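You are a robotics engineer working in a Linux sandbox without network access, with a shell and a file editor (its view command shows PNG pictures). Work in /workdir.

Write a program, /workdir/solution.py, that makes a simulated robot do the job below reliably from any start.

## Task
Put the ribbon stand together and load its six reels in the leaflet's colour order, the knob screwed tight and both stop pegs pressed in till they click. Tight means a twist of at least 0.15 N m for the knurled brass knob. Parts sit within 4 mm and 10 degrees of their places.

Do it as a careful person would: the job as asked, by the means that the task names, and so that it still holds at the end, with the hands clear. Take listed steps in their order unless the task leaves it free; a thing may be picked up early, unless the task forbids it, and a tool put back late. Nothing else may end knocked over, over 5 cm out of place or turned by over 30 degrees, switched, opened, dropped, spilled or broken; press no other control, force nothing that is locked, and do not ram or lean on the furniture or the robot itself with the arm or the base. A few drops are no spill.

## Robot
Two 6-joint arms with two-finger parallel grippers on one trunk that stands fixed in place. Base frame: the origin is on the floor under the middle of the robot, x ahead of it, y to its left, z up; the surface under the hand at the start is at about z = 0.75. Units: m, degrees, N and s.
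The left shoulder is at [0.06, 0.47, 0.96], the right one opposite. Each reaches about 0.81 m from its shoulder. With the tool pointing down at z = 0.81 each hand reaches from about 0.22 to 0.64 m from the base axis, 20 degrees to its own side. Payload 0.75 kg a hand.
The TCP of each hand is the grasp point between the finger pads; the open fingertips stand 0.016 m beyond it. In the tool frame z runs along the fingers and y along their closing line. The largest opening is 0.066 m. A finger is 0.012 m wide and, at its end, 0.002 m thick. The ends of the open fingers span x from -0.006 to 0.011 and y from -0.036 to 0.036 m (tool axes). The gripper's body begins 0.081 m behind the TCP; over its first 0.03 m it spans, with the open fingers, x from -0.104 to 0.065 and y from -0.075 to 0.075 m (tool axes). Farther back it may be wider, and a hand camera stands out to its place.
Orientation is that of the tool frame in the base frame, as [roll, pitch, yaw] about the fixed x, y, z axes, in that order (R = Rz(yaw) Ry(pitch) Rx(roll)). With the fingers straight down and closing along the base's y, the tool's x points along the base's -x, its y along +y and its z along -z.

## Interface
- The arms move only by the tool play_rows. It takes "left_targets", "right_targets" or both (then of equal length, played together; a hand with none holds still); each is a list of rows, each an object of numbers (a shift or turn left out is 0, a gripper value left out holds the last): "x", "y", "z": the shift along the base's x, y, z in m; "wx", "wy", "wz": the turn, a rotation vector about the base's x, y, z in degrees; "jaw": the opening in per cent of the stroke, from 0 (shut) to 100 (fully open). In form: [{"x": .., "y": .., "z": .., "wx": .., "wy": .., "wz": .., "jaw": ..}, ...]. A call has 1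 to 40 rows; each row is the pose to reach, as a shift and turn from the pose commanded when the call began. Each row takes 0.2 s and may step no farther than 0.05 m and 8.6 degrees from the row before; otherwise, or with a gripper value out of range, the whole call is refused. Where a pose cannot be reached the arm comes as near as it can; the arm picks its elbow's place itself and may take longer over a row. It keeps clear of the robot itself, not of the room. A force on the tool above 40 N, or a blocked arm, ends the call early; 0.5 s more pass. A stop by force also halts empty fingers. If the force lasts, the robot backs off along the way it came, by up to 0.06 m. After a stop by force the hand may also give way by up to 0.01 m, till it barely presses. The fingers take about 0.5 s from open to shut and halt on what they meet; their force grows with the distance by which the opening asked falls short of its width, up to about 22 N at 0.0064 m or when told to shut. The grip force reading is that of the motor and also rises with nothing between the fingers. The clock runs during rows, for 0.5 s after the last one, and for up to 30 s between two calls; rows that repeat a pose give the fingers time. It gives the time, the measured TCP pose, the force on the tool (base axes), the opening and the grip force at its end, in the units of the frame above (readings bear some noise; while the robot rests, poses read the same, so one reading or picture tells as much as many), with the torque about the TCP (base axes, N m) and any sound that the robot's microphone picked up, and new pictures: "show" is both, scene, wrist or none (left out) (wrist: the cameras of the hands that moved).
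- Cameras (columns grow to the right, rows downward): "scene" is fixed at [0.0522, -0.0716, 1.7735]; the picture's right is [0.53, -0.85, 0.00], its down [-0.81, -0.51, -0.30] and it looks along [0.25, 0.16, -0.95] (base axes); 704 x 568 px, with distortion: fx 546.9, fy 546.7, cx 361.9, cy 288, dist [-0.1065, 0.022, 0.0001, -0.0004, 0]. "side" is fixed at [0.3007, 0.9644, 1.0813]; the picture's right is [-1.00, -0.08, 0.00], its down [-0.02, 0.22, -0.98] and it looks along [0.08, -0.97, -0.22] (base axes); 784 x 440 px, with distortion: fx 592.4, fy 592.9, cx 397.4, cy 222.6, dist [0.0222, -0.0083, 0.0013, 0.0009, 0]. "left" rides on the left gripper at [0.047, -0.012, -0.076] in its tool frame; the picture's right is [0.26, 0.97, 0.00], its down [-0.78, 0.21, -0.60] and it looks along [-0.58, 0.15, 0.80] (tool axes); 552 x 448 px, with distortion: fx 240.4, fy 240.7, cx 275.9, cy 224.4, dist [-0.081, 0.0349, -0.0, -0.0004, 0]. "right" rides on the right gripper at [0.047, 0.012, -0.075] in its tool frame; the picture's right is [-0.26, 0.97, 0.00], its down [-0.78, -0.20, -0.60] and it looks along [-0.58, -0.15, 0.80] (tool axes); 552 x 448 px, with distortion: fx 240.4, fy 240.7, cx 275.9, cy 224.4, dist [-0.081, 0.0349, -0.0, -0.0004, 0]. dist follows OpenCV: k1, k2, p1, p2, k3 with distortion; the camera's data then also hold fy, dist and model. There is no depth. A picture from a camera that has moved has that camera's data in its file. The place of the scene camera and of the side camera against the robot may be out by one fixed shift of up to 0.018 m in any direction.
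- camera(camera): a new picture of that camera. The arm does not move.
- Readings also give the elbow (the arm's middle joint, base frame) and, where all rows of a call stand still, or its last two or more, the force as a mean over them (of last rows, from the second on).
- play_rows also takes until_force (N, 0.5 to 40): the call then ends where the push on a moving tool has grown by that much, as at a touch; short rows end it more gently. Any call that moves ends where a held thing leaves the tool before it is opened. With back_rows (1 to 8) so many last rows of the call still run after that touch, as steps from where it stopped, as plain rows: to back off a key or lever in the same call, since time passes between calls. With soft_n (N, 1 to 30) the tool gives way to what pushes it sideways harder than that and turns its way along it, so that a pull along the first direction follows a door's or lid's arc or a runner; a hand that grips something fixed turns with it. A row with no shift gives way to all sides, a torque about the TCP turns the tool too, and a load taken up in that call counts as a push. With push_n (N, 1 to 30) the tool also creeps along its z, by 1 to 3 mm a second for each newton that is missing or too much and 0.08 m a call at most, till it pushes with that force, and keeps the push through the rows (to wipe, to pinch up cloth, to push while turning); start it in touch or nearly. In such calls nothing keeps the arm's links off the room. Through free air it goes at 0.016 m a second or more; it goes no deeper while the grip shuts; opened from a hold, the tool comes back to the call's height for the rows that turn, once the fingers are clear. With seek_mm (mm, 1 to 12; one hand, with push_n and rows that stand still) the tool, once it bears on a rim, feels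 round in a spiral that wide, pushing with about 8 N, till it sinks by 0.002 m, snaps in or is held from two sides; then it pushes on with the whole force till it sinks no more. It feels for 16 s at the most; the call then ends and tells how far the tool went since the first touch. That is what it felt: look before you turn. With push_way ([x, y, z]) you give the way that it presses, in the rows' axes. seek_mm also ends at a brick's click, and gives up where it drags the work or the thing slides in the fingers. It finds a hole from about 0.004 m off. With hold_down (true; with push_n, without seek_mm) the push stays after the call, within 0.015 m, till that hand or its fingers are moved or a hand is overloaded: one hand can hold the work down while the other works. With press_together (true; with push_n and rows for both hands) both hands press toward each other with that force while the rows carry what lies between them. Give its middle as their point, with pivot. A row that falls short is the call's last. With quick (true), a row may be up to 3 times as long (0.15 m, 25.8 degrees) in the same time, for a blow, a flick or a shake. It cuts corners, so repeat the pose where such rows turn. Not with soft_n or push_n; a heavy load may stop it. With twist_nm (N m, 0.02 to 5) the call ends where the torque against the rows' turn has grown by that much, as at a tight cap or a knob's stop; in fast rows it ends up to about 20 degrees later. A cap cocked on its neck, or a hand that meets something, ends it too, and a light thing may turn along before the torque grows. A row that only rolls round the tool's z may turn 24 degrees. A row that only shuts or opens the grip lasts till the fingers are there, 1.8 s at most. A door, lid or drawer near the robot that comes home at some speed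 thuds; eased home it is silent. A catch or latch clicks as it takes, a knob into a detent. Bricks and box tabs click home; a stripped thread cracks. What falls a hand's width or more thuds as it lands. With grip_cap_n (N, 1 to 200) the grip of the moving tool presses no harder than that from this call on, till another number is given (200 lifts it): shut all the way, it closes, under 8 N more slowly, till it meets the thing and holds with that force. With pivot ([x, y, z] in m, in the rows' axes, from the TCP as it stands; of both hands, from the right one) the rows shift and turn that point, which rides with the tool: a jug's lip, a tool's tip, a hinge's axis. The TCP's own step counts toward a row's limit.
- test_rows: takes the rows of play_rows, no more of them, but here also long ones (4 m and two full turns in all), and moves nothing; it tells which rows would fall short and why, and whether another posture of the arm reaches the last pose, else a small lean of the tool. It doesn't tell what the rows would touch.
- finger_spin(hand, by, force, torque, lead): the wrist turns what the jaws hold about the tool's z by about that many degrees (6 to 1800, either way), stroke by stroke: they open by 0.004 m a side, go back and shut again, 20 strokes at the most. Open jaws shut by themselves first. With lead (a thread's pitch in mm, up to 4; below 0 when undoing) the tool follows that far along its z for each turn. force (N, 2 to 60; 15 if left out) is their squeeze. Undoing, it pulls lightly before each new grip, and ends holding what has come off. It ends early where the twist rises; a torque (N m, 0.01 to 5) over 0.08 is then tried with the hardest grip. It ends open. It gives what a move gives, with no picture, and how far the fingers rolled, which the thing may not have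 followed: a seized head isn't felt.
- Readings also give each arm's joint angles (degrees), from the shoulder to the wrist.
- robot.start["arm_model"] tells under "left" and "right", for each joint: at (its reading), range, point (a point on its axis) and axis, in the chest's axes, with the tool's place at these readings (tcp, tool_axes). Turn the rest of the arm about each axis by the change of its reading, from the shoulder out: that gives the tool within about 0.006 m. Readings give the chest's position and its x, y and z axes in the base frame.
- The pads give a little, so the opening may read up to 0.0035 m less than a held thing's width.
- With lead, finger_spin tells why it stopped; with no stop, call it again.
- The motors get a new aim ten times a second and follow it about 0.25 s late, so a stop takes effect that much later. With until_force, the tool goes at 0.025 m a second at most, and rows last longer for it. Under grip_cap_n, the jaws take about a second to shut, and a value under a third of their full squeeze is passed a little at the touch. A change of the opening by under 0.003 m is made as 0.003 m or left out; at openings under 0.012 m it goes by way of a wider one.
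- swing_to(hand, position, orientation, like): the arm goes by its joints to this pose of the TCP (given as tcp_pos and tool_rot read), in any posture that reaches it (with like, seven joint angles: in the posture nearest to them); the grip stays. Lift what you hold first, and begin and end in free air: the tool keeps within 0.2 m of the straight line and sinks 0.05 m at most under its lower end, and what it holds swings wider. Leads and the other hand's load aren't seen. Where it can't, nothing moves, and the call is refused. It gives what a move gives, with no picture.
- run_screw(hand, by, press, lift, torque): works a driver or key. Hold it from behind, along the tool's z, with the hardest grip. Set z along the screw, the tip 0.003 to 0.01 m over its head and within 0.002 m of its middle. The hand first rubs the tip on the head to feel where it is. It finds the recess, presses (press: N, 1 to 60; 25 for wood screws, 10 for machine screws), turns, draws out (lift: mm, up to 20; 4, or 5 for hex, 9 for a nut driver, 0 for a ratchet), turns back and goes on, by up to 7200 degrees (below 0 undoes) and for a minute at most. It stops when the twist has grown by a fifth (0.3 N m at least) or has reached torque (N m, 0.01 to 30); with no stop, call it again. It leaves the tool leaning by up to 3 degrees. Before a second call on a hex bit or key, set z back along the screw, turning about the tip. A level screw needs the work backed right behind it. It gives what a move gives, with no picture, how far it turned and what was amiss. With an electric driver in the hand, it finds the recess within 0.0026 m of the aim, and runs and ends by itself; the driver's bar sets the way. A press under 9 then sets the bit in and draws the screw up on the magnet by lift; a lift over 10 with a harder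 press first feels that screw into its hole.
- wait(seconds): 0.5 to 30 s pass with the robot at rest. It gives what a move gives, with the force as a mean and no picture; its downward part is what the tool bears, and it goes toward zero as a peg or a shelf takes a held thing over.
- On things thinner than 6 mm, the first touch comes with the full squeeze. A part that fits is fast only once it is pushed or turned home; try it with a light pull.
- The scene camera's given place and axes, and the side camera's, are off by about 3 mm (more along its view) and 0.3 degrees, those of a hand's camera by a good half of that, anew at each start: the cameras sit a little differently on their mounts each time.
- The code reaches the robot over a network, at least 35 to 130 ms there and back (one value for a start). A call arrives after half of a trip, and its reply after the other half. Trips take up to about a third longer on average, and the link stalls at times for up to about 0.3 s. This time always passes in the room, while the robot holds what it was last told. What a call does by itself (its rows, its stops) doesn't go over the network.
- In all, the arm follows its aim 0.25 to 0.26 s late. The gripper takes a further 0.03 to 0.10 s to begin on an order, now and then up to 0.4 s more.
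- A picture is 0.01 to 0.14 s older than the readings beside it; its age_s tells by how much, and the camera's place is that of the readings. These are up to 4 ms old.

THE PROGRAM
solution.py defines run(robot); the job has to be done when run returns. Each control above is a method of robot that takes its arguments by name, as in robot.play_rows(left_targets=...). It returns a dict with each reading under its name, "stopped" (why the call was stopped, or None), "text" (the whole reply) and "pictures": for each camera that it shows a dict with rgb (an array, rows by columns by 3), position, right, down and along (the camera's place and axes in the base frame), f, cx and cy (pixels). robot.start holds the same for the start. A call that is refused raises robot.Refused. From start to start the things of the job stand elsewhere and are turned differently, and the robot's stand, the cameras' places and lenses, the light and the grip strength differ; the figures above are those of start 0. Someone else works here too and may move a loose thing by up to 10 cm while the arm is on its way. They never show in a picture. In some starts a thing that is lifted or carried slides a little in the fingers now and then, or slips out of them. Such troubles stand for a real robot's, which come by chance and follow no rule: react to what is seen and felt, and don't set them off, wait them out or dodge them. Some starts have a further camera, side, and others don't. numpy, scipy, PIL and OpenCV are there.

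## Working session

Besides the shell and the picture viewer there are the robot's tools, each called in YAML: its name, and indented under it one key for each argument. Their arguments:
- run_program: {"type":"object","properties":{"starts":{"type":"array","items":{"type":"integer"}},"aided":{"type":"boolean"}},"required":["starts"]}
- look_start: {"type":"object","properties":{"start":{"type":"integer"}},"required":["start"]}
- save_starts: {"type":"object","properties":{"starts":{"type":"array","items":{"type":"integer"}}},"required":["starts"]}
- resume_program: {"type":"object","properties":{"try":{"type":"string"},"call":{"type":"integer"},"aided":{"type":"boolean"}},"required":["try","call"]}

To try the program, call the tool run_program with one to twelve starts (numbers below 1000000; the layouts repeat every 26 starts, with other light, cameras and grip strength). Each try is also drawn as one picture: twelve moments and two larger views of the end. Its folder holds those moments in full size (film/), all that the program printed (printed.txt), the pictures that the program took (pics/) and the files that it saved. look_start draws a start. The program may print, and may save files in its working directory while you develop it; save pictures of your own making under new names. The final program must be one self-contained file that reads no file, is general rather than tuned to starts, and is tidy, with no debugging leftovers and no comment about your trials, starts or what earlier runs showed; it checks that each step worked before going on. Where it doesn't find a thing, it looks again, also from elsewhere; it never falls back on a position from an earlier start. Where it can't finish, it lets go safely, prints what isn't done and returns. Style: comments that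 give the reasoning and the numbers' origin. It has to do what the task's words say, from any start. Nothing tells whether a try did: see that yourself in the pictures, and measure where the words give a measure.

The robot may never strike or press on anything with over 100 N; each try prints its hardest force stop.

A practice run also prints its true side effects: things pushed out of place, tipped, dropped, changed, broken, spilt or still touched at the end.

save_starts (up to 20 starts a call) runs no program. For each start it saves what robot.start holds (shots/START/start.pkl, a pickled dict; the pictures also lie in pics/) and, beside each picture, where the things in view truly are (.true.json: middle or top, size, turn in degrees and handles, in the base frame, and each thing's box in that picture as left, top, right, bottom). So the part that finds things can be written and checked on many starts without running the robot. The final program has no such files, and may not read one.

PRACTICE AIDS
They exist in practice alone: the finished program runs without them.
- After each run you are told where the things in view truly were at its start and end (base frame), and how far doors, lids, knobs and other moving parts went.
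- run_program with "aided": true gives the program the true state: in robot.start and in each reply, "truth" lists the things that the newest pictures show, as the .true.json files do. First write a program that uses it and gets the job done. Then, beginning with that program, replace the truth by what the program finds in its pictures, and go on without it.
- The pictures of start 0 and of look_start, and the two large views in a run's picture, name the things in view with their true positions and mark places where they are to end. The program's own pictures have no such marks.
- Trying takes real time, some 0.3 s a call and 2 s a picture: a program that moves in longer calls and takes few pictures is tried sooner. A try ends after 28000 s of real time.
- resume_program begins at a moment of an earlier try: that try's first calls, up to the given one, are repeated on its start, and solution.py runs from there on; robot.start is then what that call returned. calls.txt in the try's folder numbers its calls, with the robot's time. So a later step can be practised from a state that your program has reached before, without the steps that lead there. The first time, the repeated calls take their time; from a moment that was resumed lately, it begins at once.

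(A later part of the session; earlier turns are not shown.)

```bash
cd /workdir; sed -n 278,345p src/e_arm.py; cat src/g_plan.py
```

```text
        step, marks = self.stroke(T, tip, way) / 2, [apply(self.pose, tip) @ way]
        while marks[-1] < apply(T, tip) @ way + depth:
            self.swing(self.aim + step)
            marks.append(apply(self.pose, tip) @ way)
            # A joint may stick for one step in free air, but not for two; these press with about 3 N.
            if len(marks) > 2 and marks[-1] - marks[-3] < 0.0014:
                return True
        return False

    def press(self, tip, force, q=None):
        """Bear straight down on what tool point `tip` touches, in this posture or in `q`; gives how far the tip went.

        Sent straight down, the springy arm would push sideways with 0.7 of its force and slide off.
        So each joint is wound up by its own share of the force, and by half of its friction.
        """
        q = self.q if q is None else q
        before, torques = apply(self.pose, tip), -force * np.degrees(self.jacobian(q, tip)[2])
        low, high = self.band(q)
        self.swing(q + np.degrees(torques / STIFFNESS) + (low + high) / 2 + np.tanh(torques) * (high - low) / 4)
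        return apply(self.pose, tip) - before

    def set_jaw(self, width, rows=3, **options):
        return self.play([self.aim] * rows, jaw=width, **options)

    def roll(self, angle, step, **options):
        """Turn the last joint alone by `angle`, `step` degrees a row; a stop ends it."""
        count = math.ceil(abs(angle) / step)
        commands = [self.aim + vec(0, 0, 0, 0, 0, angle * (k + 1) / count) for k in range(count)]
        for first in range(0, count, int(170 / step)):
            reply = self.play(commands[first:first + int(170 / step)], **options)
            if reply["stopped"]:
                break
        return reply

    def withdraw(self):
        way_out, self.way_out = self.way_out, None
        for share in (1.0, 0.6, 0.3) if way_out is not None else ():
            if self.line(self.pose, between(self.pose, way_out, share), 0.008):
                return self.glide(between(self.pose, way_out, share))

    def route(self, goal, obstacles, width, load):
        """Postures that lead to the goal posture with 15 mm of room, or as much as the two ends have."""
        def room(postures):
            centres, radii = self.balls(np.array(postures), width, load)
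            least = np.minimum(obstacles.clearance(centres, radii), centres[..., 2] - radii - TABLE - 0.015).min(-1)
            return np.minimum(least, self.off_platform(np.array(postures), width))

        def clear(corners):
            postures = []
            for a, b in zip(corners, corners[1:]):
                count = int(max(np.abs(b - a)[:3].sum() / 2.0, np.abs(b - a)[3:].sum() / 6.0)) + 1
                postures += [a + (b - a) * (k + 1) / count for k in range(count)]
            ramp = 0.001 * np.arange(len(postures))
            return np.all(room(postures) > np.minimum(np.minimum(ends[0] + ramp, ends[1] + ramp[::-1]), 0.015))

        def raised(q, lift):
            # Drawing the shoulder back lifts the hand; the wrist makes up for it.
            return np.clip(q + (0, -lift, 0, 0, lift * math.cos(math.radians(q[3])), 0),
                           np.maximum(JOINT_LOW + 5, (-180, -180, 25, -180, 15, -180)), JOINT_HIGH - 5)

        def ascent(q):
            """From q straight up till hand and load are over all things, or as far as there is room and reach."""
            centres, radii = self.balls(q, width, load)
            postures = [q]
            for lift in np.arange(0.025, OVER_ALL - (centres[:, 2] - radii).min() + 0.025, 0.025):
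                higher = self.posture(shifted(self.tool(q), lift * UP))
                if higher is None or np.abs(higher - postures[-1]).max() > 30 or room([higher]) < min(room([q]), 0.015):
                    break
# ---------------------------------------------------------------------------
# Planning: which hand takes a part how, where it is handed over, and where the stand must stand.
# ---------------------------------------------------------------------------
STANDOFF = 0.07         # a hand looks at a part from this far back along its fingers
LIFT = 0.05             # and lifts it this far, over the other parts
PEEK = 0.022            # a held part hides the stud, so the hand looks past it from either side
RELAY_COST = 2.5        # putting a part down and taking it again, on the scale of Arm.strain

# A way holds a part's poses (stand axes) as it goes on, once for each turn that the part is free to make.
Way = namedtuple("Way", "kind poses costs")
Grasp = namedtuple("Grasp", "cost arm site hold")


def stud_way(kind, turns, height):
    """Down over the stud, for a part of that height."""
    top = STUD_TOP + height / 2
    run = pose(None, [(0, 0, top + 0.03), (0, PEEK, top + 0.012), (0, -PEEK, top + 0.012), (0, 0, SEAT + 0.024)])
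    return Way(kind, pose(rot_z(vec(*turns)))[:, None] @ run, np.zeros(len(turns)))


def end_way(kind, turn, points):
    """At an end of the bar, turned as `turn` says or up to 30 degrees off that about the part's axis."""
    spins = vec(0, 15, -15, 30, -30)
    return Way(kind, pose((turn @ rot_z(spins))[:, None], points), np.abs(spins) / 15)


def reel_way(end, place):
    return end_way(REEL, frame((end, 0, 0), -UP), [(end * x, 0, BAR_AXIS) for x in (0.16, place + 0.015)])


def peg_way(end):
    seated = BAR_AXIS + ROD_RADIUS + PEG_HEAD / 2
    return end_way(PEG, frame(UP, (end, 0, 0)), [(end * (PEG_HOLE + 0.02), 0, seated + 0.03), (end * PEG_HOLE, 0, seated)])


BAR_WAY = stud_way(BAR, (0, 180), HUB_HEIGHT)
KNOB_WAY = stud_way(KNOB, range(0, 360, 45), KNOB_HEIGHT)
END_WAYS = [way for end in (-1, 1) for way in (reel_way(end, REEL_PLACES[0]), peg_way(end))]


class Planner:
    def __init__(self, cell):
        self.cell = cell
        self.failures = Counter()       # a grasp or a move that has failed gives way to the next best
        self.hemmed_in = []             # parts that no hand gets at till the stand has made room

    def way_costs(self, arm, way, part, stands, obstacles):
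        """The cost of each turn of a way, for a part that lies so in the hand, at one stand pose or many."""
        return arm.strain(stands[..., None, None, :, :] @ way.poses @ inv(part), way.kind.opening, obstacles) + way.costs

    def best_turn(self, arm, way, part):
        """The cost and the end pose of the best turn of a way, with the stand where it is."""
        costs = self.way_costs(arm, way, part, self.cell.stand.pose, self.cell.obstacles(*self.assembly()))
        return costs.min(), way.poses[costs.argmin(), -1]

    def assembly(self):
        stand = self.cell.stand
        return [part for part in self.cell.parts if part is stand or part.rides(stand)]

    def grasp_costs(self, arm, thing, sites, hold, obstacles):
        """The cost of taking a part up from each site (or rolling it over), or of putting it down there."""
        tools = sites @ inv(hold.part)
        run = [tools @ pose(None, (0, 0, -back)) for back in (0.0, STANDOFF / 2, STANDOFF)] + [shifted(tools, LIFT * UP)]
        run += [sites @ step @ inv(hold.part) for step in thing.rest.roll if hold.final]
        return arm.strain(np.stack(run, -3), hold.opening or thing.kind.opening, obstacles)

    def grasps(self, thing, avoid=()):
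        """For each arm and hold, the best way to take a part from where it lies."""
        sites = np.array([turned(thing.pose, rot_z(spin)) for spin in thing.rest.spins])
        obstacles, found = self.cell.obstacles(thing, also=avoid), []
        for arm, hold in product(self.cell.arms, thing.rest.holds):
            costs = self.grasp_costs(arm, thing, sites, hold, obstacles) + hold.cost
            costs += 0.7 * self.failures[thing, arm, id(hold)]
            if np.isfinite(costs.min()):
                found.append(Grasp(costs.min(), arm, sites[costs.argmin()], hold))
        return sorted(found, key=lambda grasp: grasp.cost)

    def best_few(self, grasps, count=4):
        return [grasp for arm in self.cell.arms for grasp in [g for g in grasps if g.arm is arm][:count]]

    def onward(self, rest, way):
        """The holds from a rest that lead onto the stand (or roll the part over), as grasps with no site."""
        grasps = [Grasp(hold.cost + (0.0 if rest.roll else self.best_turn(arm, way, hold.part)[0]), arm, None, hold)
                  for arm, hold in product(self.cell.arms, rest.holds) if hold.final]
        return sorted((grasp for grasp in grasps if np.isfinite(grasp.cost)), key=lambda grasp: grasp.cost)

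    def site_costs(self, thing, sites, things):
        """What it costs to lay a part at each site: it needs bare table, and room among the things."""
        balls = thing.shape.balls
        centres = moved_balls(sites, balls)
        bare = (self.cell.bare[cell_of(centres)] - balls[:, 3]).min(-1)
        room = Obstacles(things, None).clearance(centres, balls[:, 3]).min(-1)
        # A peg may roll, so the edge of the table is kept at a distance.
        return np.where((bare > 0.012) & (room > 0.012), 2 * np.maximum(1 - bare / 0.05, 0) + (1 - room / 0.05), np.inf)

    def lay_down(self, thing, grasps, onward=None, avoid=(), run=()):
        """The best of the grasps and a site to lay the part at, from which one of `onward` takes it up again.

        The site leaves room for the things to `avoid`, and for the stand to slide through the poses of `run`.
        """
        rest = thing.rest
        x, y = np.mgrid[0.24:0.66:0.025, -0.45:0.6:0.025].reshape(2, -1, 1)
        sites = rest.at(x, y, vec(*ALL_ROUND))
        costs = self.site_costs(thing, sites, [*self.cell.known(thing), *avoid, *(Thing("room", STAND, place=T) for T in run)])
        free = np.isfinite(costs).any(1)
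        sites, costs = sites[free], costs[free] + np.linalg.norm(sites[free][..., :3, 3] - thing.pose[:3, 3], axis=-1)
        obstacles = Obstacles([other for other in self.cell.known(thing) if not other.rides(thing)] + list(avoid),
                              self.cell.clutter)
        if onward is not None:
            taking = np.min([np.full(costs.shape, np.inf)] + [
                self.grasp_costs(grasp.arm, thing, sites, grasp.hold, obstacles) + grasp.cost
                for grasp in self.best_few(onward, 3)], axis=0)
            costs = costs + np.min([np.roll(taking, -spin // 15, 1) for spin in rest.spins], axis=0)
        sites, costs = sites[np.isfinite(costs)], costs[np.isfinite(costs)]
        best = (np.inf, None, None)
        for grasp in self.best_few(grasps) if len(sites) else ():
            total = costs + grasp.cost + self.grasp_costs(grasp.arm, thing, sites, grasp.hold, obstacles)
            best = min(best, (total.min(), grasp, sites[total.argmin()]), key=lambda entry: entry[0])
        return best

    def fetch(self, thing, way):
        """The grasp to begin with, and the site to lay the part at if that grasp doesn't lead onto the stand."""
        grasps, onward = self.grasps(thing), self.onward(thing.rest, way)
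        best = min([(grasp.cost + next_.cost - grasp.hold.cost, grasp, None) for grasp, next_ in product(grasps, onward)
                    if grasp.arm is next_.arm and grasp.hold is next_.hold] + [(np.inf, None, None)],
                   key=lambda entry: entry[0])
        if best[0] > RELAY_COST + 1.0:
            cost, grasp, site = self.lay_down(thing, grasps, onward)
            best = min(best, (cost + RELAY_COST, grasp, site), key=lambda entry: entry[0])
        return best

    def work_costs(self, stands, ways):
        """How awkward the ways are, each with its best arm, for each of these poses of the stand."""
        obstacles = Obstacles([self.cell.leaflet, self.cell.platform], self.cell.clutter)
        costs = sum((25.0 * (self.gaps(stands, part) < 0.05) for part in self.hemmed_in), np.zeros(len(stands)))
        for way in ways:
            able = np.isfinite(costs)
            part = way.kind.rests[0].holds[0].part
            costs[able] += np.min([self.way_costs(arm, way, part, stands[able], obstacles).min(-1)
                                   for arm in self.cell.arms], axis=0)
        return costs

    def stand_run(self, ways):
        """How to slide the stand to where the ways are easy: the first grasp, its run of poses, and the parts in its way.

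        It is the cheapest path over a grid of the stand's poses, with one layer for standing free and one for each grasp.
        """
        cell, stand = self.cell, self.cell.stand
        loose = cell.loose()
        fixed = [thing for thing in cell.known(*loose, *self.assembly()) if thing.carrier is None]
        sites, tightness, here, (froms, tos, lengths) = self.stand_grid(fixed)
        count, obstacles = len(sites), Obstacles(fixed, cell.clutter)
        gaps = np.array([self.gaps(sites, part) for part in loose]).reshape(-1, count)
        # A part is in the way where the stand comes within 12 mm of it, or nearer than it is already.
        hit = gaps < np.minimum(0.012, gaps[:, [here]] - 0.001)
        asides = np.array([RELAY_COST + 10 * self.failures[part] if self.grasps(part) else 1000.0 for part in loose])
        lengths = lengths + tightness[tos] + asides @ (hit[:, tos] & ~hit[:, froms])
        grasps, edges = [Grasp(0.0, arm, stand.pose, hold) for arm, hold in product(cell.arms, stand.rest.holds)], []
        first = {(grasp.arm, id(grasp.hold)): grasp.cost for grasp in self.grasps(stand)}
        for layer, grasp in enumerate(grasps, 1):
            strains = self.grasp_costs(grasp.arm, stand, sites, grasp.hold, obstacles)
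            taking = strains + grasp.hold.cost
            taking[here] = first.get((grasp.arm, id(grasp.hold)), np.inf)
            # The wrist can't roll on from one end of its range to the other.
            q = grasp.arm.margins(sites @ inv(grasp.hold.part))[0][:, 3::2]
            sliding = np.where(np.abs(q[froms] - q[tos]).max(1) < 90, lengths + 0.02 * (strains[froms] + strains[tos]), np.inf)
            free, held = np.arange(count), layer * count + np.arange(count)
            for edge in ((free, held, taking + RELAY_COST), (held, free, strains + 0.01), (held[froms], held[tos], sliding)):
                edges.append(np.array(edge)[:, np.isfinite(edge[2])])
        rows, columns, weights = np.hstack(edges)
        graph = csr_matrix((weights, (rows.astype(int), columns.astype(int))), ((len(grasps) + 1) * count,) * 2)
        costs, previous = dijkstra(graph, indices=here, return_predecessors=True, limit=500.0)
        # A part that ends close to the stand is harder to take.
        costs = costs[:count] + self.site_costs(stand, sites, fixed) + 1.5 * (~hit * np.maximum(1 - gaps / 0.05, 0)).sum(0)
        able = np.isfinite(costs)
        work = self.work_costs(sites[able], ways)
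        costs[able] += np.where(work < self.work_costs(sites[[here]], ways) - 1.0, 1.5 * work, np.inf)
        if not np.isfinite(costs.min()):
            return None, None, []
        path = [costs.argmin()]
        while path[0] != here:
            path.insert(0, previous[path[0]])
        run = np.array(list(takewhile(lambda node: node >= count, path[1:]))) % count
        return grasps[path[1] // count - 1], sites[run], [part for part, near in zip(loose, hit) if near[run].any()]

    def stand_grid(self, fixed):
        """Poses of the stand, 15 mm and 15 degrees apart, on bare table and clear of the fixed things.

        Gives them, a cost for each that is in a tight spot, the number of the present one, and the steps between them.
        """
        stand, balls = self.cell.stand, self.cell.stand.shape.balls
        steps = np.mgrid[-20:21, -20:21, -8:9].reshape(3, -1).T
        sites = stand.rest.at(*(vec(*stand.pose[:2, 3], stand.yaw()) + steps * (0.015, 0.015, 15)).T)
        here = len(steps) // 2
        bare = (self.cell.bare[cell_of(moved_balls(sites, balls))] - balls[:, 3]).min(-1)
        able = (bare > min(0.0, bare[here]) - 0.005) & (np.hypot(*steps.T[:2]) < 20.5)
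        room = np.full(len(steps), -np.inf)
        room[able] = np.min([self.gaps(sites[able], thing) for thing in fixed], axis=0)
        able = room > min(0.005, room[here] - 0.002)
        numbers = np.pad(np.where(able, np.cumsum(able) - 1, -1).reshape(41, 41, 17), 1, constant_values=-1)
        links = []
        for step in steps[np.abs(steps).max(1) == 1]:
            tos = numbers[tuple((steps[able] + step + (21, 21, 9)).T)]
            # A metre of sliding costs 4, a quarter turn 1.
            links.append((np.flatnonzero(tos >= 0), tos[tos >= 0], np.full((tos >= 0).sum(), norm(step * (0.06, 0.06, 1 / 6)))))
        return sites[able], 1.5 * np.maximum(1 - room[able] / 0.015, 0), able[:here].sum(), map(np.concatenate, zip(*links))

    def gaps(self, stands, thing):
        """How far a thing lies from the stand at each of these poses; the smaller of the two is taken as balls."""
        stand = self.cell.stand
        if thing.kind.rests[0] is None:
            shape, balls, poses = thing.shape, stand.shape.balls, inv(thing.pose) @ stands
        else:
            shape, balls, poses = stand.shape, thing.shape.balls, inv(stands) @ thing.pose
        return (shape.distance(moved_balls(poses, balls)) - balls[:, 3]).min(-1)
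```

```bash
cd /workdir; cat src/c_parts.py; grep -n "^def \|^class " src/a_geom.py src/b_fit.py src/d_find.py
```

```text
# ---------------------------------------------------------------------------
# The kit's parts and the robot's fingers, as measured in close pictures.
# ---------------------------------------------------------------------------
TABLE = 0.75
PLATE_TOP = 0.023   # the plate stands on 3 mm feet
SEAT = 0.115        # top of the post, above the table
STUD_TOP = 0.141
HUB_HEIGHT, HUB_WIDTH = 0.016, 0.020
BAR_AXIS = SEAT + HUB_HEIGHT / 2
BAR_END, PEG_HOLE, ROD_RADIUS = 0.113, 0.104, 0.006
REEL_PLACES = (0.028, 0.0545, 0.081)    # from the bar's middle, to scale off the leaflet's view from above
REEL_RADIUS, REEL_WIDTH, BORE_RADIUS = 0.027, 0.024, 0.0065
KNOB_RADIUS, KNOB_HEIGHT = 0.0113, 0.017
PEG_RADIUS, PEG_HEAD, PEG_PIN = 0.0065, 0.0157, 0.0104
PEG_TIP = vec(0, 0, -PEG_HEAD / 2 - PEG_PIN)


def stand_shape():
    """Origin under the post on the table, x along the plate, the label toward -y."""
    shape = Shape()
    shape.box((-0.0996, -0.0495, 0.0035), (0.0996, 0.0495, PLATE_TOP), "walnut")
    shape.box((-0.0119, -0.0169, PLATE_TOP), (0.0119, 0.0169, SEAT), "walnut")
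    shape.box((-0.0119, -0.0169, SEAT), (0.0119, -0.011, SEAT + 0.006), "walnut")
    shape.box((-0.0119, 0.011, SEAT), (0.0119, 0.0169, SEAT + 0.006), "walnut")
    shape.patch((0, -0.035, PLATE_TOP), (0.0405, 0, 0), (0, 0.0072, 0), UP, -LIGHTER)
    shape.patch((0, -0.0495, 0.013), (0.0405, 0, 0), (0, 0, 0.007), vec(0, -1, 0), -LIGHTER)
    return shape.rod(2, (0, 0, SEAT), STUD_TOP - SEAT, 0.0028, "steel", rims=(1,))


def bar_shape():
    """Origin in the middle of the hub, x along the bar, z along its holes."""
    shape = Shape().box((-0.013, -HUB_WIDTH / 2, -HUB_HEIGHT / 2), (0.013, HUB_WIDTH / 2, HUB_HEIGHT / 2), "beech")
    for end in (-1, 1):
        # Each arm ends in a 3 mm chamfer; a thinner stub stands for it.
        shape.rod(0, (0.013 if end > 0 else -0.110, 0, 0), 0.097, ROD_RADIUS, "beech", rims=())
        shape.rod(0, (0.110 if end > 0 else -BAR_END, 0, 0), 0.003, 0.0037, "beech", rims=(int(end > 0),), sides=False)
        shape.ring((end * PEG_HOLE, 0, ROD_RADIUS - 0.0001), 2, 1, 0.0018, LIGHTER)
    shape.ring((0, 0, HUB_HEIGHT / 2), 2, 1, 0.0032, LIGHTER)
    return shape


def reel_shape():
    """Origin in the middle, z along the bore. Each white flange bears a ring in the ribbon's colour."""
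    shape = Shape().rod(2, (0, 0, -REEL_WIDTH / 2), REEL_WIDTH, REEL_RADIUS, "card", rims=(), sides=False)
    rings = ((REEL_RADIUS, ANY_STEP), (0.02275, LIGHTER), (0.013, -LIGHTER), (BORE_RADIUS, LIGHTER))
    for face, (radius, step) in product((-1, 1), rings):
        shape.ring((0, 0, face * REEL_WIDTH / 2), 2, face, radius, step)
    return shape


def knob_shape():
    """Origin in the middle, the closed end toward +z."""
    return Shape(0.0012).rod(2, (0, 0, -KNOB_HEIGHT / 2), KNOB_HEIGHT, KNOB_RADIUS, "brass", rounded=0.0003)


def peg_shape():
    """Origin in the middle of the head, the pin toward -z."""
    shape = Shape(0.001).rod(2, (0, 0, -PEG_HEAD / 2), PEG_HEAD, PEG_RADIUS, "walnut", rounded=0.0003)
    return shape.rod(2, PEG_TIP, PEG_PIN, 0.00185, "steel", rims=(0,), rounded=0.0002)


def block_shape():
    """The kit's spare block with two holes, which stays where it is. Origin in the middle."""
    shape = Shape().box((-0.04, -0.015, -0.008), (0.04, 0.015, 0.008), "beech")
    for end in (-1, 1):
        shape.ring((end * 0.025, 0, 0.008), 2, 1, 0.0018, LIGHTER)
    return shape


# One finger as two convex pieces: x, distance outward of half the opening, z (tool axes).
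# The inner faces toe in by 5 degrees, so the grip lies near the tips, 4 mm off the tool's z axis.
FINGER_BLADE = np.array([(-0.0004, 0, 0.016), (0.0094, 0, 0.016), (-0.0004, 0.002, 0.016), (0.0094, 0.002, 0.016),
                         (-0.024, 0.006, -0.053), (0.0215, 0.005, -0.036), (-0.024, 0.024, -0.053),
                         (0.0215, 0.021, -0.036), (0.0165, 0.012, -0.015)])
FINGER_ROOT = np.array([(x, y, z) for y in (0.006, 0.024) for x, z in (
    (0.021, -0.036), (0.029, -0.044), (0.032, -0.054), (0.029, -0.062), (-0.020, -0.080), (-0.024, -0.053))])


def on_finger(points, sign, width):
    return np.asarray(points) * (1, sign, 1) + (0, sign * width / 2, 0)


def finger_outline(width):
    """The fingers' straight edges that a hand camera sees dark against the table."""
    shape = Shape(0.001)
    for sign in (-1, 1):
        back, front, heel, outer, shin = on_finger(
            [(-0.0004, 0, 0.016), (0.0094, 0, 0.016), (-0.0164, 0.0041, -0.030),
             (0.0088, 0.0018, 0.0135), (0.0165, 0.0114, -0.015)], sign, width)
        face = vec(0.5, -0.4 * sign, -0.7)
        shape.line(back + 0.05 * (heel - back), heel, face, vec(-1, -sign, 0), LIGHTER)
        shape.line(back + 0.1 * (front - back), back + 0.9 * (front - back), face, UP, LIGHTER)
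        shape.line(outer + (0.0012, 0, 0), shin, face, vec(1, 0, 0), LIGHTER)
    return shape


def finger_mask(picture, mount, width):
    """The pixels that the fingers cover, with 3 px to spare."""
    mask = np.zeros(picture.hidden.shape, np.uint8)
    for sign in (-1, 1):
        for piece in (FINGER_BLADE, FINGER_ROOT):
            corners = apply(inv(mount), on_finger(piece, sign, width))
            share = np.linspace(0, 1, 5)[:, None, None, None]
            points = (share * corners[:, None] + (1 - share) * corners[None]).reshape(-1, 3)
            hull = cv2.convexHull(np.rint(picture.project(points[points[:, 2] > 0.004])).astype(np.int32))
            cv2.fillConvexPoly(mask, hull, 1)
    return cv2.dilate(mask, cv2.getStructuringElement(cv2.MORPH_ELLIPSE, (7, 7))) > 0


# ---------------------------------------------------------------------------
# How each kind of part lies on the table, and how it may be taken from there.
# ---------------------------------------------------------------------------
# Colours as log(R/G), log(B/G) and log brightness, each less the table's. Brass may glint.
TONES = dict(purple=[(0.29, 0.75, -0.5)], blue=[(-0.38, 0.55, -0.25)], green=[(-0.42, -0.34, -0.35)],
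             yellow=[(0.08, -0.6, 0.15)], pink=[(0.27, 0.1, 0.1)], red=[(1.03, 0.09, -0.6)],
             walnut=[(0.34, -0.22, -0.6)], beech=[(0.25, -0.36, -0.09)],
             brass=[(0.29, -1.04, -0.5), (0.1, -0.6, 0.3), (0.05, -0.15, 0.55)])
RIBBONS = ("purple", "blue", "green", "yellow", "pink", "red")
ALL_ROUND = tuple(range(0, 360, 15))
LYING = frame((-1, 0, 0), UP)       # a round part on its side, its -z end toward +x


class Hold(namedtuple("Hold", "part cost final opening", defaults=(0.0, False, None))):
    """`part` is the part's pose in tool axes. Only a `final` hold suits the way onto the stand, or the roll."""

    def near(self, part):
        distance, angle = gap(self.part, part)
        return distance < 0.005 and angle < 8.0


def tool_turn(direction, tilt=0.0, lean=0.0):
    """The fingers down, then tilted toward `direction` (camera low) and leant across it."""
    return rot_z(direction) @ rot_x(lean) @ rot_y(-tilt) @ np.diag([-1.0, 1.0, -1.0])


class Rest:
    """One way to lie on the table, at yaw 0.

    From above it shows as a `blob` (length, width, height), `holed` in the middle or not. A search
    tries `turns` of the blob's yaw; `spins` are the yaws at which the part is the same as before.
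    """

    def __init__(self, turn, height, blob, turns=(0,), spins=(0,), holed=False):
        self.pose, self.blob, self.turns, self.spins, self.holed = pose(turn, (0, 0, height)), blob, turns, spins, holed
        self.holds, self.roll = [], []

    def at(self, x, y, yaw):
        return pose(rot_z(yaw), np.stack(np.broadcast_arrays(x, y, TABLE), -1)) @ self.pose

    def taken(self, directions, tilts, lowest, final=False, cost=0.0, leans=(0,), across=0.004, points=((0, 0, 0),),
              opening=None):
        """Add holds, the earlier tilts preferred, whose fingertips stay `lowest` above the table.

        One of the part's `points` lies at tool x = `across`, at most 8 mm into the fingers.
        """
        for direction, (rank, tilt), lean, point in product(directions, enumerate(tilts), leans, apply(self.pose, points)):
            R = tool_turn(direction, tilt, lean)
            dip = min((FINGER_BLADE[:2, 0] - across) * R[2, 0])
            depth = max(0.008, FINGER_BLADE[0, 2] + (point[2] + dip - lowest) / R[2, 2])
            tool = pose(R, point - R @ (across, 0, depth))
            self.holds.append(Hold(inv(tool) @ self.pose, cost + 0.15 * rank, final, opening))
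        return self

    def rolls(self, rot_about, next_height):
        """Set the poses (own axes) through which a part that lies wrongly is turned about a level axis.

        It goes 5 mm clear of the table, and is set down 17 degrees past the point where it tips onto its next face.
        """
        height = self.pose[2, 3]
        stroke = math.degrees(math.atan2(next_height, height)) + 17
        for angle, up in ((0, 0.005), (stroke / 2, 0.005), (stroke, 0.005), (stroke, -0.001)):
            level = heading(angle) @ (height, next_height, 0)
            self.roll.append(inv(self.pose) @ pose(rot_about(angle) @ self.pose[:3, :3], (level + up) * UP))
        return self


# `widths` are the openings that a good grip reads, `opening` is the one to approach with,
# and `share` is the least share of its edges that a picture must show to count.
Kind = namedtuple("Kind", "shape rests widths opening share", defaults=([None], None, None, 0.4))

# The camera or its bracket meets the table at tilts past 48 and -42 degrees.
STAND = Kind(stand_shape(), [
    Rest(None, 0.0, (0.2, 0.1, PLATE_TOP), turns=(0, 180))
    .taken((90, -90), (45, 30, 60, 72, -45, -60, -72, 80), 0, points=[0.095 * UP])
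    .taken((0, 180), (45, 30, 60, 72, -45, -60, -72, 80), 0, points=[0.095 * UP], cost=0.3)
    .taken((90, -90), (72, 60, -72), 0, points=[0.065 * UP], cost=1.0)], (0.020, 0.036), 0.06, 0.35)

# The fingertips must stay above the post's cheeks, which reach 6 mm up the hub. Where the hub is
# hemmed in, the bar is drawn out by an arm; the round arms also let the hand roll it off its side.
BAR_BLOB, BAR_ARMS = (0.226, 0.012, 0.012), np.outer((0.03, -0.03, 0.06, -0.06, 0.1, -0.1), (1, 0, 0))
BAR = Kind(bar_shape(), [
    Rest(None, HUB_HEIGHT / 2, BAR_BLOB, spins=(0, 180), holed=True)
    .taken((0,), (0, 12, -12, 24, -24, 36, -36), 0.0075, True)
    .taken((0,), (0, 12, -12, 24, -24), 0.005, cost=0.5, leans=(14, -14))
    .taken((0,), (0, 24, -24), 0.0058, cost=4.0, leans=(0, 28, -28), points=BAR_ARMS, opening=0.02),
    Rest(rot_x(-90), HUB_WIDTH / 2, BAR_BLOB).rolls(rot_x, HUB_HEIGHT / 2)
    .taken((0,), (0, 20, -20), 0.0065, True, leans=(-22,), points=BAR_ARMS[:2], opening=0.022)
    .taken((180,), (0, 20, -20), 0.0065, True, leans=(22,), points=BAR_ARMS[:2], opening=0.022)
    .taken((0, 180), (0, 24, -24), 0.007, cost=1.0, leans=(0, 28, -28), points=BAR_ARMS, opening=0.022)],
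    (0.008, 0.024), 0.032, 0.4)

# The knob is screwed by rolling the wrist, so it is taken upright, the fingertips well above the hub.
# If it has fallen on its head, two quarter turns about the closing line set it right.
KNOB_BLOB = (0.02, 0.02, 0.014)
KNOB = Kind(knob_shape(), [
    Rest(None, KNOB_HEIGHT / 2, KNOB_BLOB, spins=ALL_ROUND)
    .taken((0,), (0,), 0.006, True)
    .taken((0,), (0, 15, 30, -15, 42, -30), 0.003),
    Rest(rot_y(-90), KNOB_RADIUS, KNOB_BLOB, turns=tuple(range(0, 180, 30))).rolls(rot_y, KNOB_HEIGHT / 2)
    .taken((0,), (32, 42, 22), 0.005, True).taken((180,), (-22, -12, -32), 0.005, True)
    .taken((0, 180), (0, 20, -20, 40), 0.005),
    Rest(rot_y(180), KNOB_HEIGHT / 2, KNOB_BLOB, spins=ALL_ROUND, holed=True).rolls(rot_y, KNOB_RADIUS)
    .taken((0,), (38, 44), 0.0025, True).taken((180,), (-30, -24), 0.0025, True)
    .taken((0,), (0, 15, 30, -15, 42, -30), 0.003)], (0.0185, 0.024), 0.042, 0.45)

# Reels and pegs go on with the tool turned by a right angle and the camera on top. The more
# they were tilted when taken, the higher the arm then stays above the table.
REEL = Kind(reel_shape(), [
    Rest(None, REEL_WIDTH / 2, (0.042, 0.042, REEL_WIDTH), spins=ALL_ROUND)
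    .taken((0,), (28, 20, 36), 0.0028, True)
    .taken((0,), (0, -20, 43, -34), 0.0028, cost=0.2)], (0.049, 0.056), 0.066, 0.5)

PEG = Kind(peg_shape(), [
    Rest(LYING, PEG_RADIUS, (0.014, 0.014, 0.008), turns=tuple(range(0, 360, 30)))
    .taken((0,), (20, 28, 12, 36), 0.0024, True, across=0.0045)
    .taken((0, 180), (20, 0, 32, -20, 43, -34), 0.0024, cost=0.2, across=0.0045)
    .taken((25, -25, 155, -155), (20, 32, 43), 0.0024, cost=3.0, across=0.0045)], (0.009, 0.021), 0.028, 0.4)

# The room that the stand takes once it is loaded.
LOADED = Kind(stand_shape().rod(0, (-BAR_END, 0, BAR_AXIS), 2 * BAR_END, REEL_RADIUS, "card"))

BLOCK = Kind(block_shape(), [Rest(None, 0.008, (0.08, 0.03, 0.016), spins=(0, 180))])


class Thing:
    """One part: where it is, and what carries it (nothing, an arm or another part)."""

    def __init__(self, name, kind, colour=None, place=None):
        self.name, self.kind, self.shape, self.colour = name, kind, kind.shape, colour
        self.rest, self.carrier, self.local = kind.rests[0], None, place
        self.missing = False
        self.fallen = False     # it has slipped out of the fingers, so it may lie on the stand's plate
        self.askew = False      # it may have turned in the fingers, and has to be taken anew
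        self.firm = False       # it has its final place on the stand, and that has been measured

    @property
    def known(self):
        return self.local is not None and not self.missing

    @property
    def pose(self):
        return self.local if self.carrier is None else self.carrier.pose @ self.local

    def put(self, T, carrier=None):
        self.carrier, self.local = carrier, T if carrier is None else inv(carrier.pose) @ T

    def lose(self):
        self.carrier, self.local, self.missing, self.fallen, self.firm = None, self.pose, True, True, False

    def rides(self, carrier):
        return self.carrier is carrier or (isinstance(self.carrier, Thing) and self.carrier.rides(carrier))

    def levelled(self, T, pivot=(0, 0, 0)):
        """T turned about its own point `pivot` till it lies as the part rests."""
        return turned(T, turn_onto(T[:3, :3] @ self.rest.pose[2, :3], UP), pivot)

    def yaw(self):
        return float(bearing(self.pose[:3, :3] @ self.rest.pose[0, :3]))


src/a_geom.py:22:def vec(*values):
src/a_geom.py:26:def norm(v):
src/a_geom.py:30:def unit(v):
src/a_geom.py:34:def wrap(angle):
src/a_geom.py:38:def heading(angle):
src/a_geom.py:42:def bearing(v):
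src/a_geom.py:46:def angle_between(a, b):
src/a_geom.py:50:def rot(rotvec):
src/a_geom.py:54:def rotvec(R):
src/a_geom.py:58:def about(axis, angle):
src/a_geom.py:70:def turn_onto(a, b):
src/a_geom.py:75:def pose(R=None, p=(0, 0, 0)):
src/a_geom.py:82:def inv(T):
src/a_geom.py:86:def apply(T, points):
src/a_geom.py:90:def shifted(T, shift):
src/a_geom.py:94:def turned(T, R, pivot=(0, 0, 0)):
src/a_geom.py:100:def between(A, B, share):
src/a_geom.py:105:def gap(A, B):
src/a_geom.py:110:def frame(z, x):
src/a_geom.py:129:def shoulder(hand):
src/a_geom.py:133:def forward(hand, q):
src/a_geom.py:144:def inverse(hand, T):
src/b_fit.py:4:class Picture:
src/b_fit.py:66:def colour_step(inside, outside):
src/b_fit.py:84:class Shape:
src/b_fit.py:238:class Group(Shape):
src/b_fit.py:266:def visible_edges(picture, shape, X, screens=()):
src/b_fit.py:293:def edge_profiles(picture, pixels, normal, step, offsets):
src/b_fit.py:303:def twist(X, delta):
src/b_fit.py:308:class Fit:
src/b_fit.py:315:def fit_shape(picture, shape, X, spread, reaches=(8, 5, 3, 2, 2), screens=(), prior=None):
src/b_fit.py:355:def slide_search(picture, shape, X, reach, screens=(), count=1):
src/d_find.py:14:def cell_of(points):
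src/d_find.py:19:def top_view(picture, height):
src/d_find.py:28:def table_colour(pictures):
src/d_find.py:35:def tones(colours, table):
src/d_find.py:40:def likeness(tone, colour):
src/d_find.py:49:def greyness(tone):
src/d_find.py:54:def bare_cells(picture):
src/d_find.py:62:def table_top(picture):
src/d_find.py:72:def rectangle(length, width, yaw, size):
src/d_find.py:78:def blobs(like, ground, length, width, allowed, count):
src/d_find.py:95:def covered(picture, things, height=0.0):
src/d_find.py:105:def fit_part(picture, shape, guess, spread, reach=0.0, bodies=(), axes=np.eye(3), tries=3):
src/d_find.py:125:def fit_thing(picture, thing, guesses, spread, reach, others, axes=np.eye(3), tries=3):
src/d_find.py:137:def colour_match(picture, thing, T):
src/d_find.py:147:def shows_hole(picture, middle):
src/d_find.py:155:def search(picture, thing, others, rests, region, rough=False, level=0.0):
src/d_find.py:182:def leaflet_shape():
src/d_find.py:192:def read_leaflet(picture):
```

```bash
cd /workdir; sed -n 1,181p src/d_find.py; sed -n 1,65p src/b_fit.py
```

```text
# ---------------------------------------------------------------------------
# Finding parts: a blob of the right colour and size seen from above, then a fit of its edges.
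# ---------------------------------------------------------------------------
GRID = 0.002
CELLS = np.stack(np.meshgrid(np.arange(0.16, 0.80, GRID), np.arange(-0.50, 0.70, GRID), [TABLE], indexing="ij"),
                 -1)[:, :, 0]      # all of the table that a hand can reach

# How far a fit may stray from its guess: turns (degrees) about x, y, z and shifts (m) along them.
ON_TABLE = vec(1, 1, 10, 0.01, 0.01, 0.002)     # base axes; the arm's own error is the only tilt
ROUGH = vec(6, 6, 10, 0.03, 0.03, 0.03)         # base axes, before the arm's offsets are known
IN_HAND = vec(2, 6, 2, 0.003, 0.001, 0.003)     # tool axes; the pads set all but the turn about y


def cell_of(points):
    index = np.rint((points[..., :2] - CELLS[0, 0, :2]) / GRID).astype(int)
    return tuple(np.moveaxis(np.clip(index, 0, np.array(CELLS.shape[:2]) - 1), -1, 0))


def top_view(picture, height):
    """The picture's colours on the level plane `height` above the table, and where it shows that plane."""
    seen = apply(inv(picture.place), CELLS + height * UP)
    pixels = picture.project(seen)
    # Past 58 degrees off its axis the lens model folds back into the picture.
    shown = picture.shows(pixels) & (np.hypot(seen[..., 0], seen[..., 1]) < 1.6 * seen[..., 2])
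    return picture.sample(picture.soft, pixels), shown


def table_colour(pictures):
    """The commonest colour between the two arms."""
    middle = (np.abs(CELLS[..., 0] - 0.45) < 0.15) & (np.abs(CELLS[..., 1]) < 0.3)
    views = [top_view(picture, 0.0) for picture in pictures]
    return np.median(np.vstack([colours[shown & middle] for colours, shown in views]), axis=0)


def tones(colours, table):
    r, g, b = np.moveaxis(np.log(colours / table + 0.02), -1, 0)
    return np.stack([r - g, b - g, (r + g + b) / 3], -1).astype(np.float32)


def likeness(tone, colour):
    """From 0 to 1. Cameras differ in saturation, so strong colours get more leeway; shadows halve the light."""
    best = 0.0
    for a, b, v in TONES[colour]:
        hue = ((tone[..., 0] - a) ** 2 + (tone[..., 1] - b) ** 2) / (0.07 + 0.27 * math.hypot(a, b)) ** 2
        best = np.maximum(best, np.exp(-0.5 * (hue + (tone[..., 2] - v) ** 2 / 0.45 ** 2)))
    return best.astype(np.float32)


def greyness(tone):
    """From 0 to 1: how like the table the hue is, in light or shadow."""
    return np.exp(-0.5 * (tone[..., 0] ** 2 + tone[..., 1] ** 2) / 0.11 ** 2)


def bare_cells(picture):
    """The cells that are lit, and those of them that have the table's hue."""
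    colours, shown = top_view(picture, 0.0)
    tone = tones(cv2.GaussianBlur(colours, (0, 0), 1.0), picture.table)
    lit = shown & (tone[..., 2] > -1.0)
    return lit, lit & (greyness(tone) > 0.3)


def table_top(picture):
    """The job's own table, as wide as its large bare patches reach. The next table bears other people's things."""
    # Nearer and farther, the platform and the wall are as grey as the table and run on past its end.
    middle = np.abs(CELLS[..., 0] - 0.4) < 0.14
    patches, _ = ndimage.label(ndimage.binary_opening(bare_cells(picture)[1] & middle, iterations=3))
    sizes = np.bincount(patches.ravel())
    across = CELLS[(patches > 0) & (sizes[patches] >= min(sizes[1:].max(), 0.03 / GRID ** 2)), 1]
    return (CELLS[..., 1] >= across.min()) & (CELLS[..., 1] <= across.max())


def rectangle(length, width, yaw, size):
    offsets = np.arange(-size, size + 1) * GRID
    u, v = np.moveaxis(np.stack(np.meshgrid(offsets, offsets, indexing="ij"), -1) @ rot_z(yaw)[:2, :2], -1, 0)
    return (np.clip((length / 2 - np.abs(u)) / GRID + 0.5, 0, 1) * np.clip((width / 2 - np.abs(v)) / GRID + 0.5, 0, 1))


def blobs(like, ground, length, width, allowed, count):
    """The best places (x, y, yaw, score) for a rectangle that is `like` inside and has `ground` around it."""
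    size = int((math.hypot(length, width) / 2 + 0.012) / GRID)
    yaws = np.arange(0, 180, min(30.0, math.degrees(0.016 / length))) if length > 1.2 * width else [0.0]
    score, best_yaw = np.zeros_like(like), np.zeros_like(like)
    for yaw in yaws:
        inside = rectangle(length, width, yaw, size)
        around = rectangle(length + 0.02, width + 0.02, yaw, size) - rectangle(length + 0.008, width + 0.008, yaw, size)
        response = cv2.filter2D(like, -1, inside / inside.sum() - around / around.sum())
        response *= 0.3 + 0.7 * cv2.filter2D(ground, -1, around / around.sum())
        best_yaw[response > score] = yaw
        score = np.maximum(score, response)
    tops = (score == ndimage.maximum_filter(score, 15)) & allowed & (score > max(0.1, 0.4 * score[allowed].max(initial=0)))
    order = np.argsort(-score[tops])[:count]
    return np.column_stack([CELLS[tops][:, :2], best_yaw[tops], score[tops]])[order]


def covered(picture, things, height=0.0):
    """The cells (at that height) that the things hide in the picture."""
    points = (CELLS[::2, ::2] + height * UP).reshape(-1, 3)
    hidden = np.zeros(len(points), bool)
    for thing in things:
        hidden |= thing.shape.hides(apply(inv(thing.pose), picture.place[:3, 3]), apply(inv(thing.pose), points))
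    hidden = hidden.reshape(CELLS[::2, ::2].shape[:2]).astype(np.uint8)
    return cv2.resize(hidden, CELLS.shape[1::-1], interpolation=cv2.INTER_NEAREST) > 0


def fit_part(picture, shape, guess, spread, reach=0.0, bodies=(), axes=np.eye(3), tries=3):
    """Fit a shape near its guessed pose, which may be `reach` m out. The fit's `pose` is in the base frame.

    `spread` is given in `axes`; `bodies` are the other things, as (shape, pose).
    """
    X = inv(picture.place) @ guess
    share = (guess[:3, :3].T @ axes) ** 2
    spread = np.sqrt(np.concatenate([share @ spread[:3] ** 2, share @ spread[3:] ** 2]))
    screens = [(other, inv(picture.place) @ T) for other, T in bodies]
    screens = [(other, Y) for other, Y in screens
               if angle_between(X[:3, 3], Y[:3, 3]) < shape.apparent(X) + other.apparent(Y) + 3.0]
    pixels = min(40.0, reach * picture.f / norm(X[:3, 3]))
    starts = [X] + (slide_search(picture, shape, X, pixels, screens, tries) if pixels > 3 else [])
    reaches = (8, 6, 4, 3, 2, 2) if norm(X[:3, 3]) < picture.f / 1000 else (4, 3, 2, 2)
    fit = max((fit_shape(picture, shape, start, spread, reaches, screens, X) for start in starts),
              key=lambda fit: fit.amount)
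    fit.pose = picture.place @ fit.X
    return fit


def fit_thing(picture, thing, guesses, spread, reach, others, axes=np.eye(3), tries=3):
    """The best fit from several guesses. What it carries goes with each guess; what is `firm` there is fitted with it."""
    firm = [other for other in others if other.rides(thing) and other.firm]
    shape = thing.shape
    if firm:
        shape = Group([(part.shape, inv(thing.pose) @ part.pose) for part in (thing, *firm)])
    fits = [fit_part(picture, shape, guess, spread, reach, [
        (other.shape, guess @ inv(thing.pose) @ other.pose if other.rides(thing) else other.pose)
        for other in others if other not in firm], axes, tries) for guess in guesses]
    return max(fits, key=lambda fit: fit.amount)


def colour_match(picture, thing, T):
    """How much of the part's blob has its colour if it lies at T."""
    length, width, height = thing.rest.blob
    spots = np.stack(np.meshgrid(np.linspace(-0.4, 0.4, 9) * length, np.linspace(-0.4, 0.4, 9) * width, [height]), -1)
    pixels = picture.project(apply(inv(picture.place) @ T @ inv(thing.rest.pose), spots[:, :, 0]))
    shown = picture.shows(pixels)
    like = likeness(tones(picture.sample(picture.soft, pixels), picture.table), thing.colour)
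    return float(like[shown].mean()) if shown.any() else 0.0


def shows_hole(picture, middle):
    """Whether a level face has a dark 6 mm hole at this point; None if the picture doesn't show the place."""
    circles = middle + vec(0.0015, 0.006)[:, None, None] * np.array([heading(turn) for turn in ALL_ROUND])
    pixels = picture.project(apply(inv(picture.place), circles))
    inner, outer = np.median(picture.sample(picture.soft, pixels).sum(-1), axis=1)
    return inner < 0.65 * outer if picture.shows(pixels).all() else None


def search(picture, thing, others, rests, region, rough=False, level=0.0):
    """The best fit of a part that lies `level` above a region of the cells; or None.

    It must be clear of the others, unless the camera's place is `rough`.
    """
    best = None
    for rest in rests:
        length, width, height = rest.blob + level * UP
        colours, shown = top_view(picture, height)
        tone = tones(colours, picture.table)
        allowed = shown & region & ~covered(picture, [other for other in others if not (rough or other.rides(thing))], height)
        like = likeness(tone, thing.colour) * shown
        for x, y, yaw, score in blobs(like, greyness(tone), length, width, allowed, 3):
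            guesses = shifted(rest.at(x, y, yaw + np.array(rest.turns)), level * UP)
            fit = fit_thing(picture, thing, guesses, ROUGH if rough else ON_TABLE, 0.012, others, tries=2)
            fit.rest, fit.merit = rest, fit.share * math.sqrt(score)
            if fit.share > thing.kind.share and (best is None or fit.merit > best.merit):
                best = fit
    return best


# The leaflet is an A3 sheet on a desk that slopes at 60 degrees; its origin is the middle of its lower
# edge, 6 mm above the table. Its view from above is drawn to 0.635 of full size, the label toward the reader.
LEAFLET_SLOPE, PANEL, PANEL_SCALE = 59.5, vec(0.0998, 0.045, 0.0), 0.635
PANEL_HEIGHT = 0.006 + PANEL[1] * math.sin(math.radians(LEAFLET_SLOPE))


# ---------------------------------------------------------------------------
# Pictures, and fitting the edges of a known shape to them.
# ---------------------------------------------------------------------------
class Picture:
    """One camera picture with its lens and the place that the robot gives for it."""

    def __init__(self, data):
        self.rgb = np.asarray(data["rgb"], np.float32)
        self.soft = cv2.GaussianBlur(self.rgb, (0, 0), 0.7)
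        self.height, self.width = self.rgb.shape[:2]
        self.f = float(data["f"])
        self.K = np.array([[self.f, 0, data["cx"]], [0, data.get("fy", self.f), data["cy"]], [0, 0, 1]])
        self.dist = np.array(data.get("dist", np.zeros(5)), float)
        self.place = pose(frame(data["along"], data["right"]), data["position"])
        self.hidden = np.zeros((self.height, self.width), bool)

    def showing(self, rgb):
        """The same view with other pixels, and nothing masked."""
        other = copy.copy(self)
        other.__dict__.pop("slopes", None)
        other.rgb, other.soft, other.hidden = rgb, cv2.GaussianBlur(rgb, (0, 0), 0.7), np.zeros_like(self.hidden)
        return other

    @cached_property
    def slopes(self):
        """The colours' slopes along columns and rows, as a share of the brightness."""
        image = cv2.GaussianBlur(self.rgb, (0, 0), 1.8)
        scale = ~self.hidden[..., None] / (image.mean(2, keepdims=True) + 20.0)
        return [(np.gradient(image, axis=k) * scale).astype(np.float32) for k in (1, 0)]

    def project(self, points):
        """Pixels of points given in the camera's axes."""
        points = np.asarray(points, float)
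        xy = np.clip(points[..., :2] / np.maximum(points[..., 2:], 1e-4), -2.5, 2.5)
        x, y = xy[..., 0], xy[..., 1]
        k1, k2, p1, p2, k3 = self.dist
        r2 = x * x + y * y
        gain = 1 + r2 * (k1 + r2 * (k2 + r2 * k3))
        u = x * gain + 2 * p1 * x * y + p2 * (r2 + 2 * x * x)
        v = y * gain + 2 * p2 * x * y + p1 * (r2 + 2 * y * y)
        return np.stack([self.K[0, 0] * u + self.K[0, 2], self.K[1, 1] * v + self.K[1, 2]], -1)

    def rays(self, pixels):
        """Directions (z = 1) in the camera's axes for pixels."""
        xy = cv2.undistortPoints(np.asarray(pixels, float).reshape(-1, 1, 2), self.K, self.dist)[:, 0]
        return np.column_stack([xy, np.ones(len(xy))])

    def sample(self, image, pixels):
        pixels = np.asarray(pixels, np.float32)
        return cv2.remap(image, pixels[..., 0], pixels[..., 1], cv2.INTER_LINEAR, borderMode=cv2.BORDER_REPLICATE)

    def shows(self, pixels):
        """Which pixels lie inside the picture and off the fingers."""
        u, v = np.rint(pixels[..., 0]).astype(int), np.rint(pixels[..., 1]).astype(int)
        inside = (u > 2) & (v > 2) & (u < self.width - 3) & (v < self.height - 3)
        return inside & ~self.hidden[np.clip(v, 0, self.height - 1), np.clip(u, 0, self.width - 1)]


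# Which way the colour (R, G, B) changes on leaving one stuff for another.
# Red against blue tells wood from the grey table without heeding shadows.
ANY_STEP = vec(0, 0, 0)
LIGHTER = vec(0.45, 0.45, 0.45)
COOLER = vec(-1.0, 0.2, 0.8)
```

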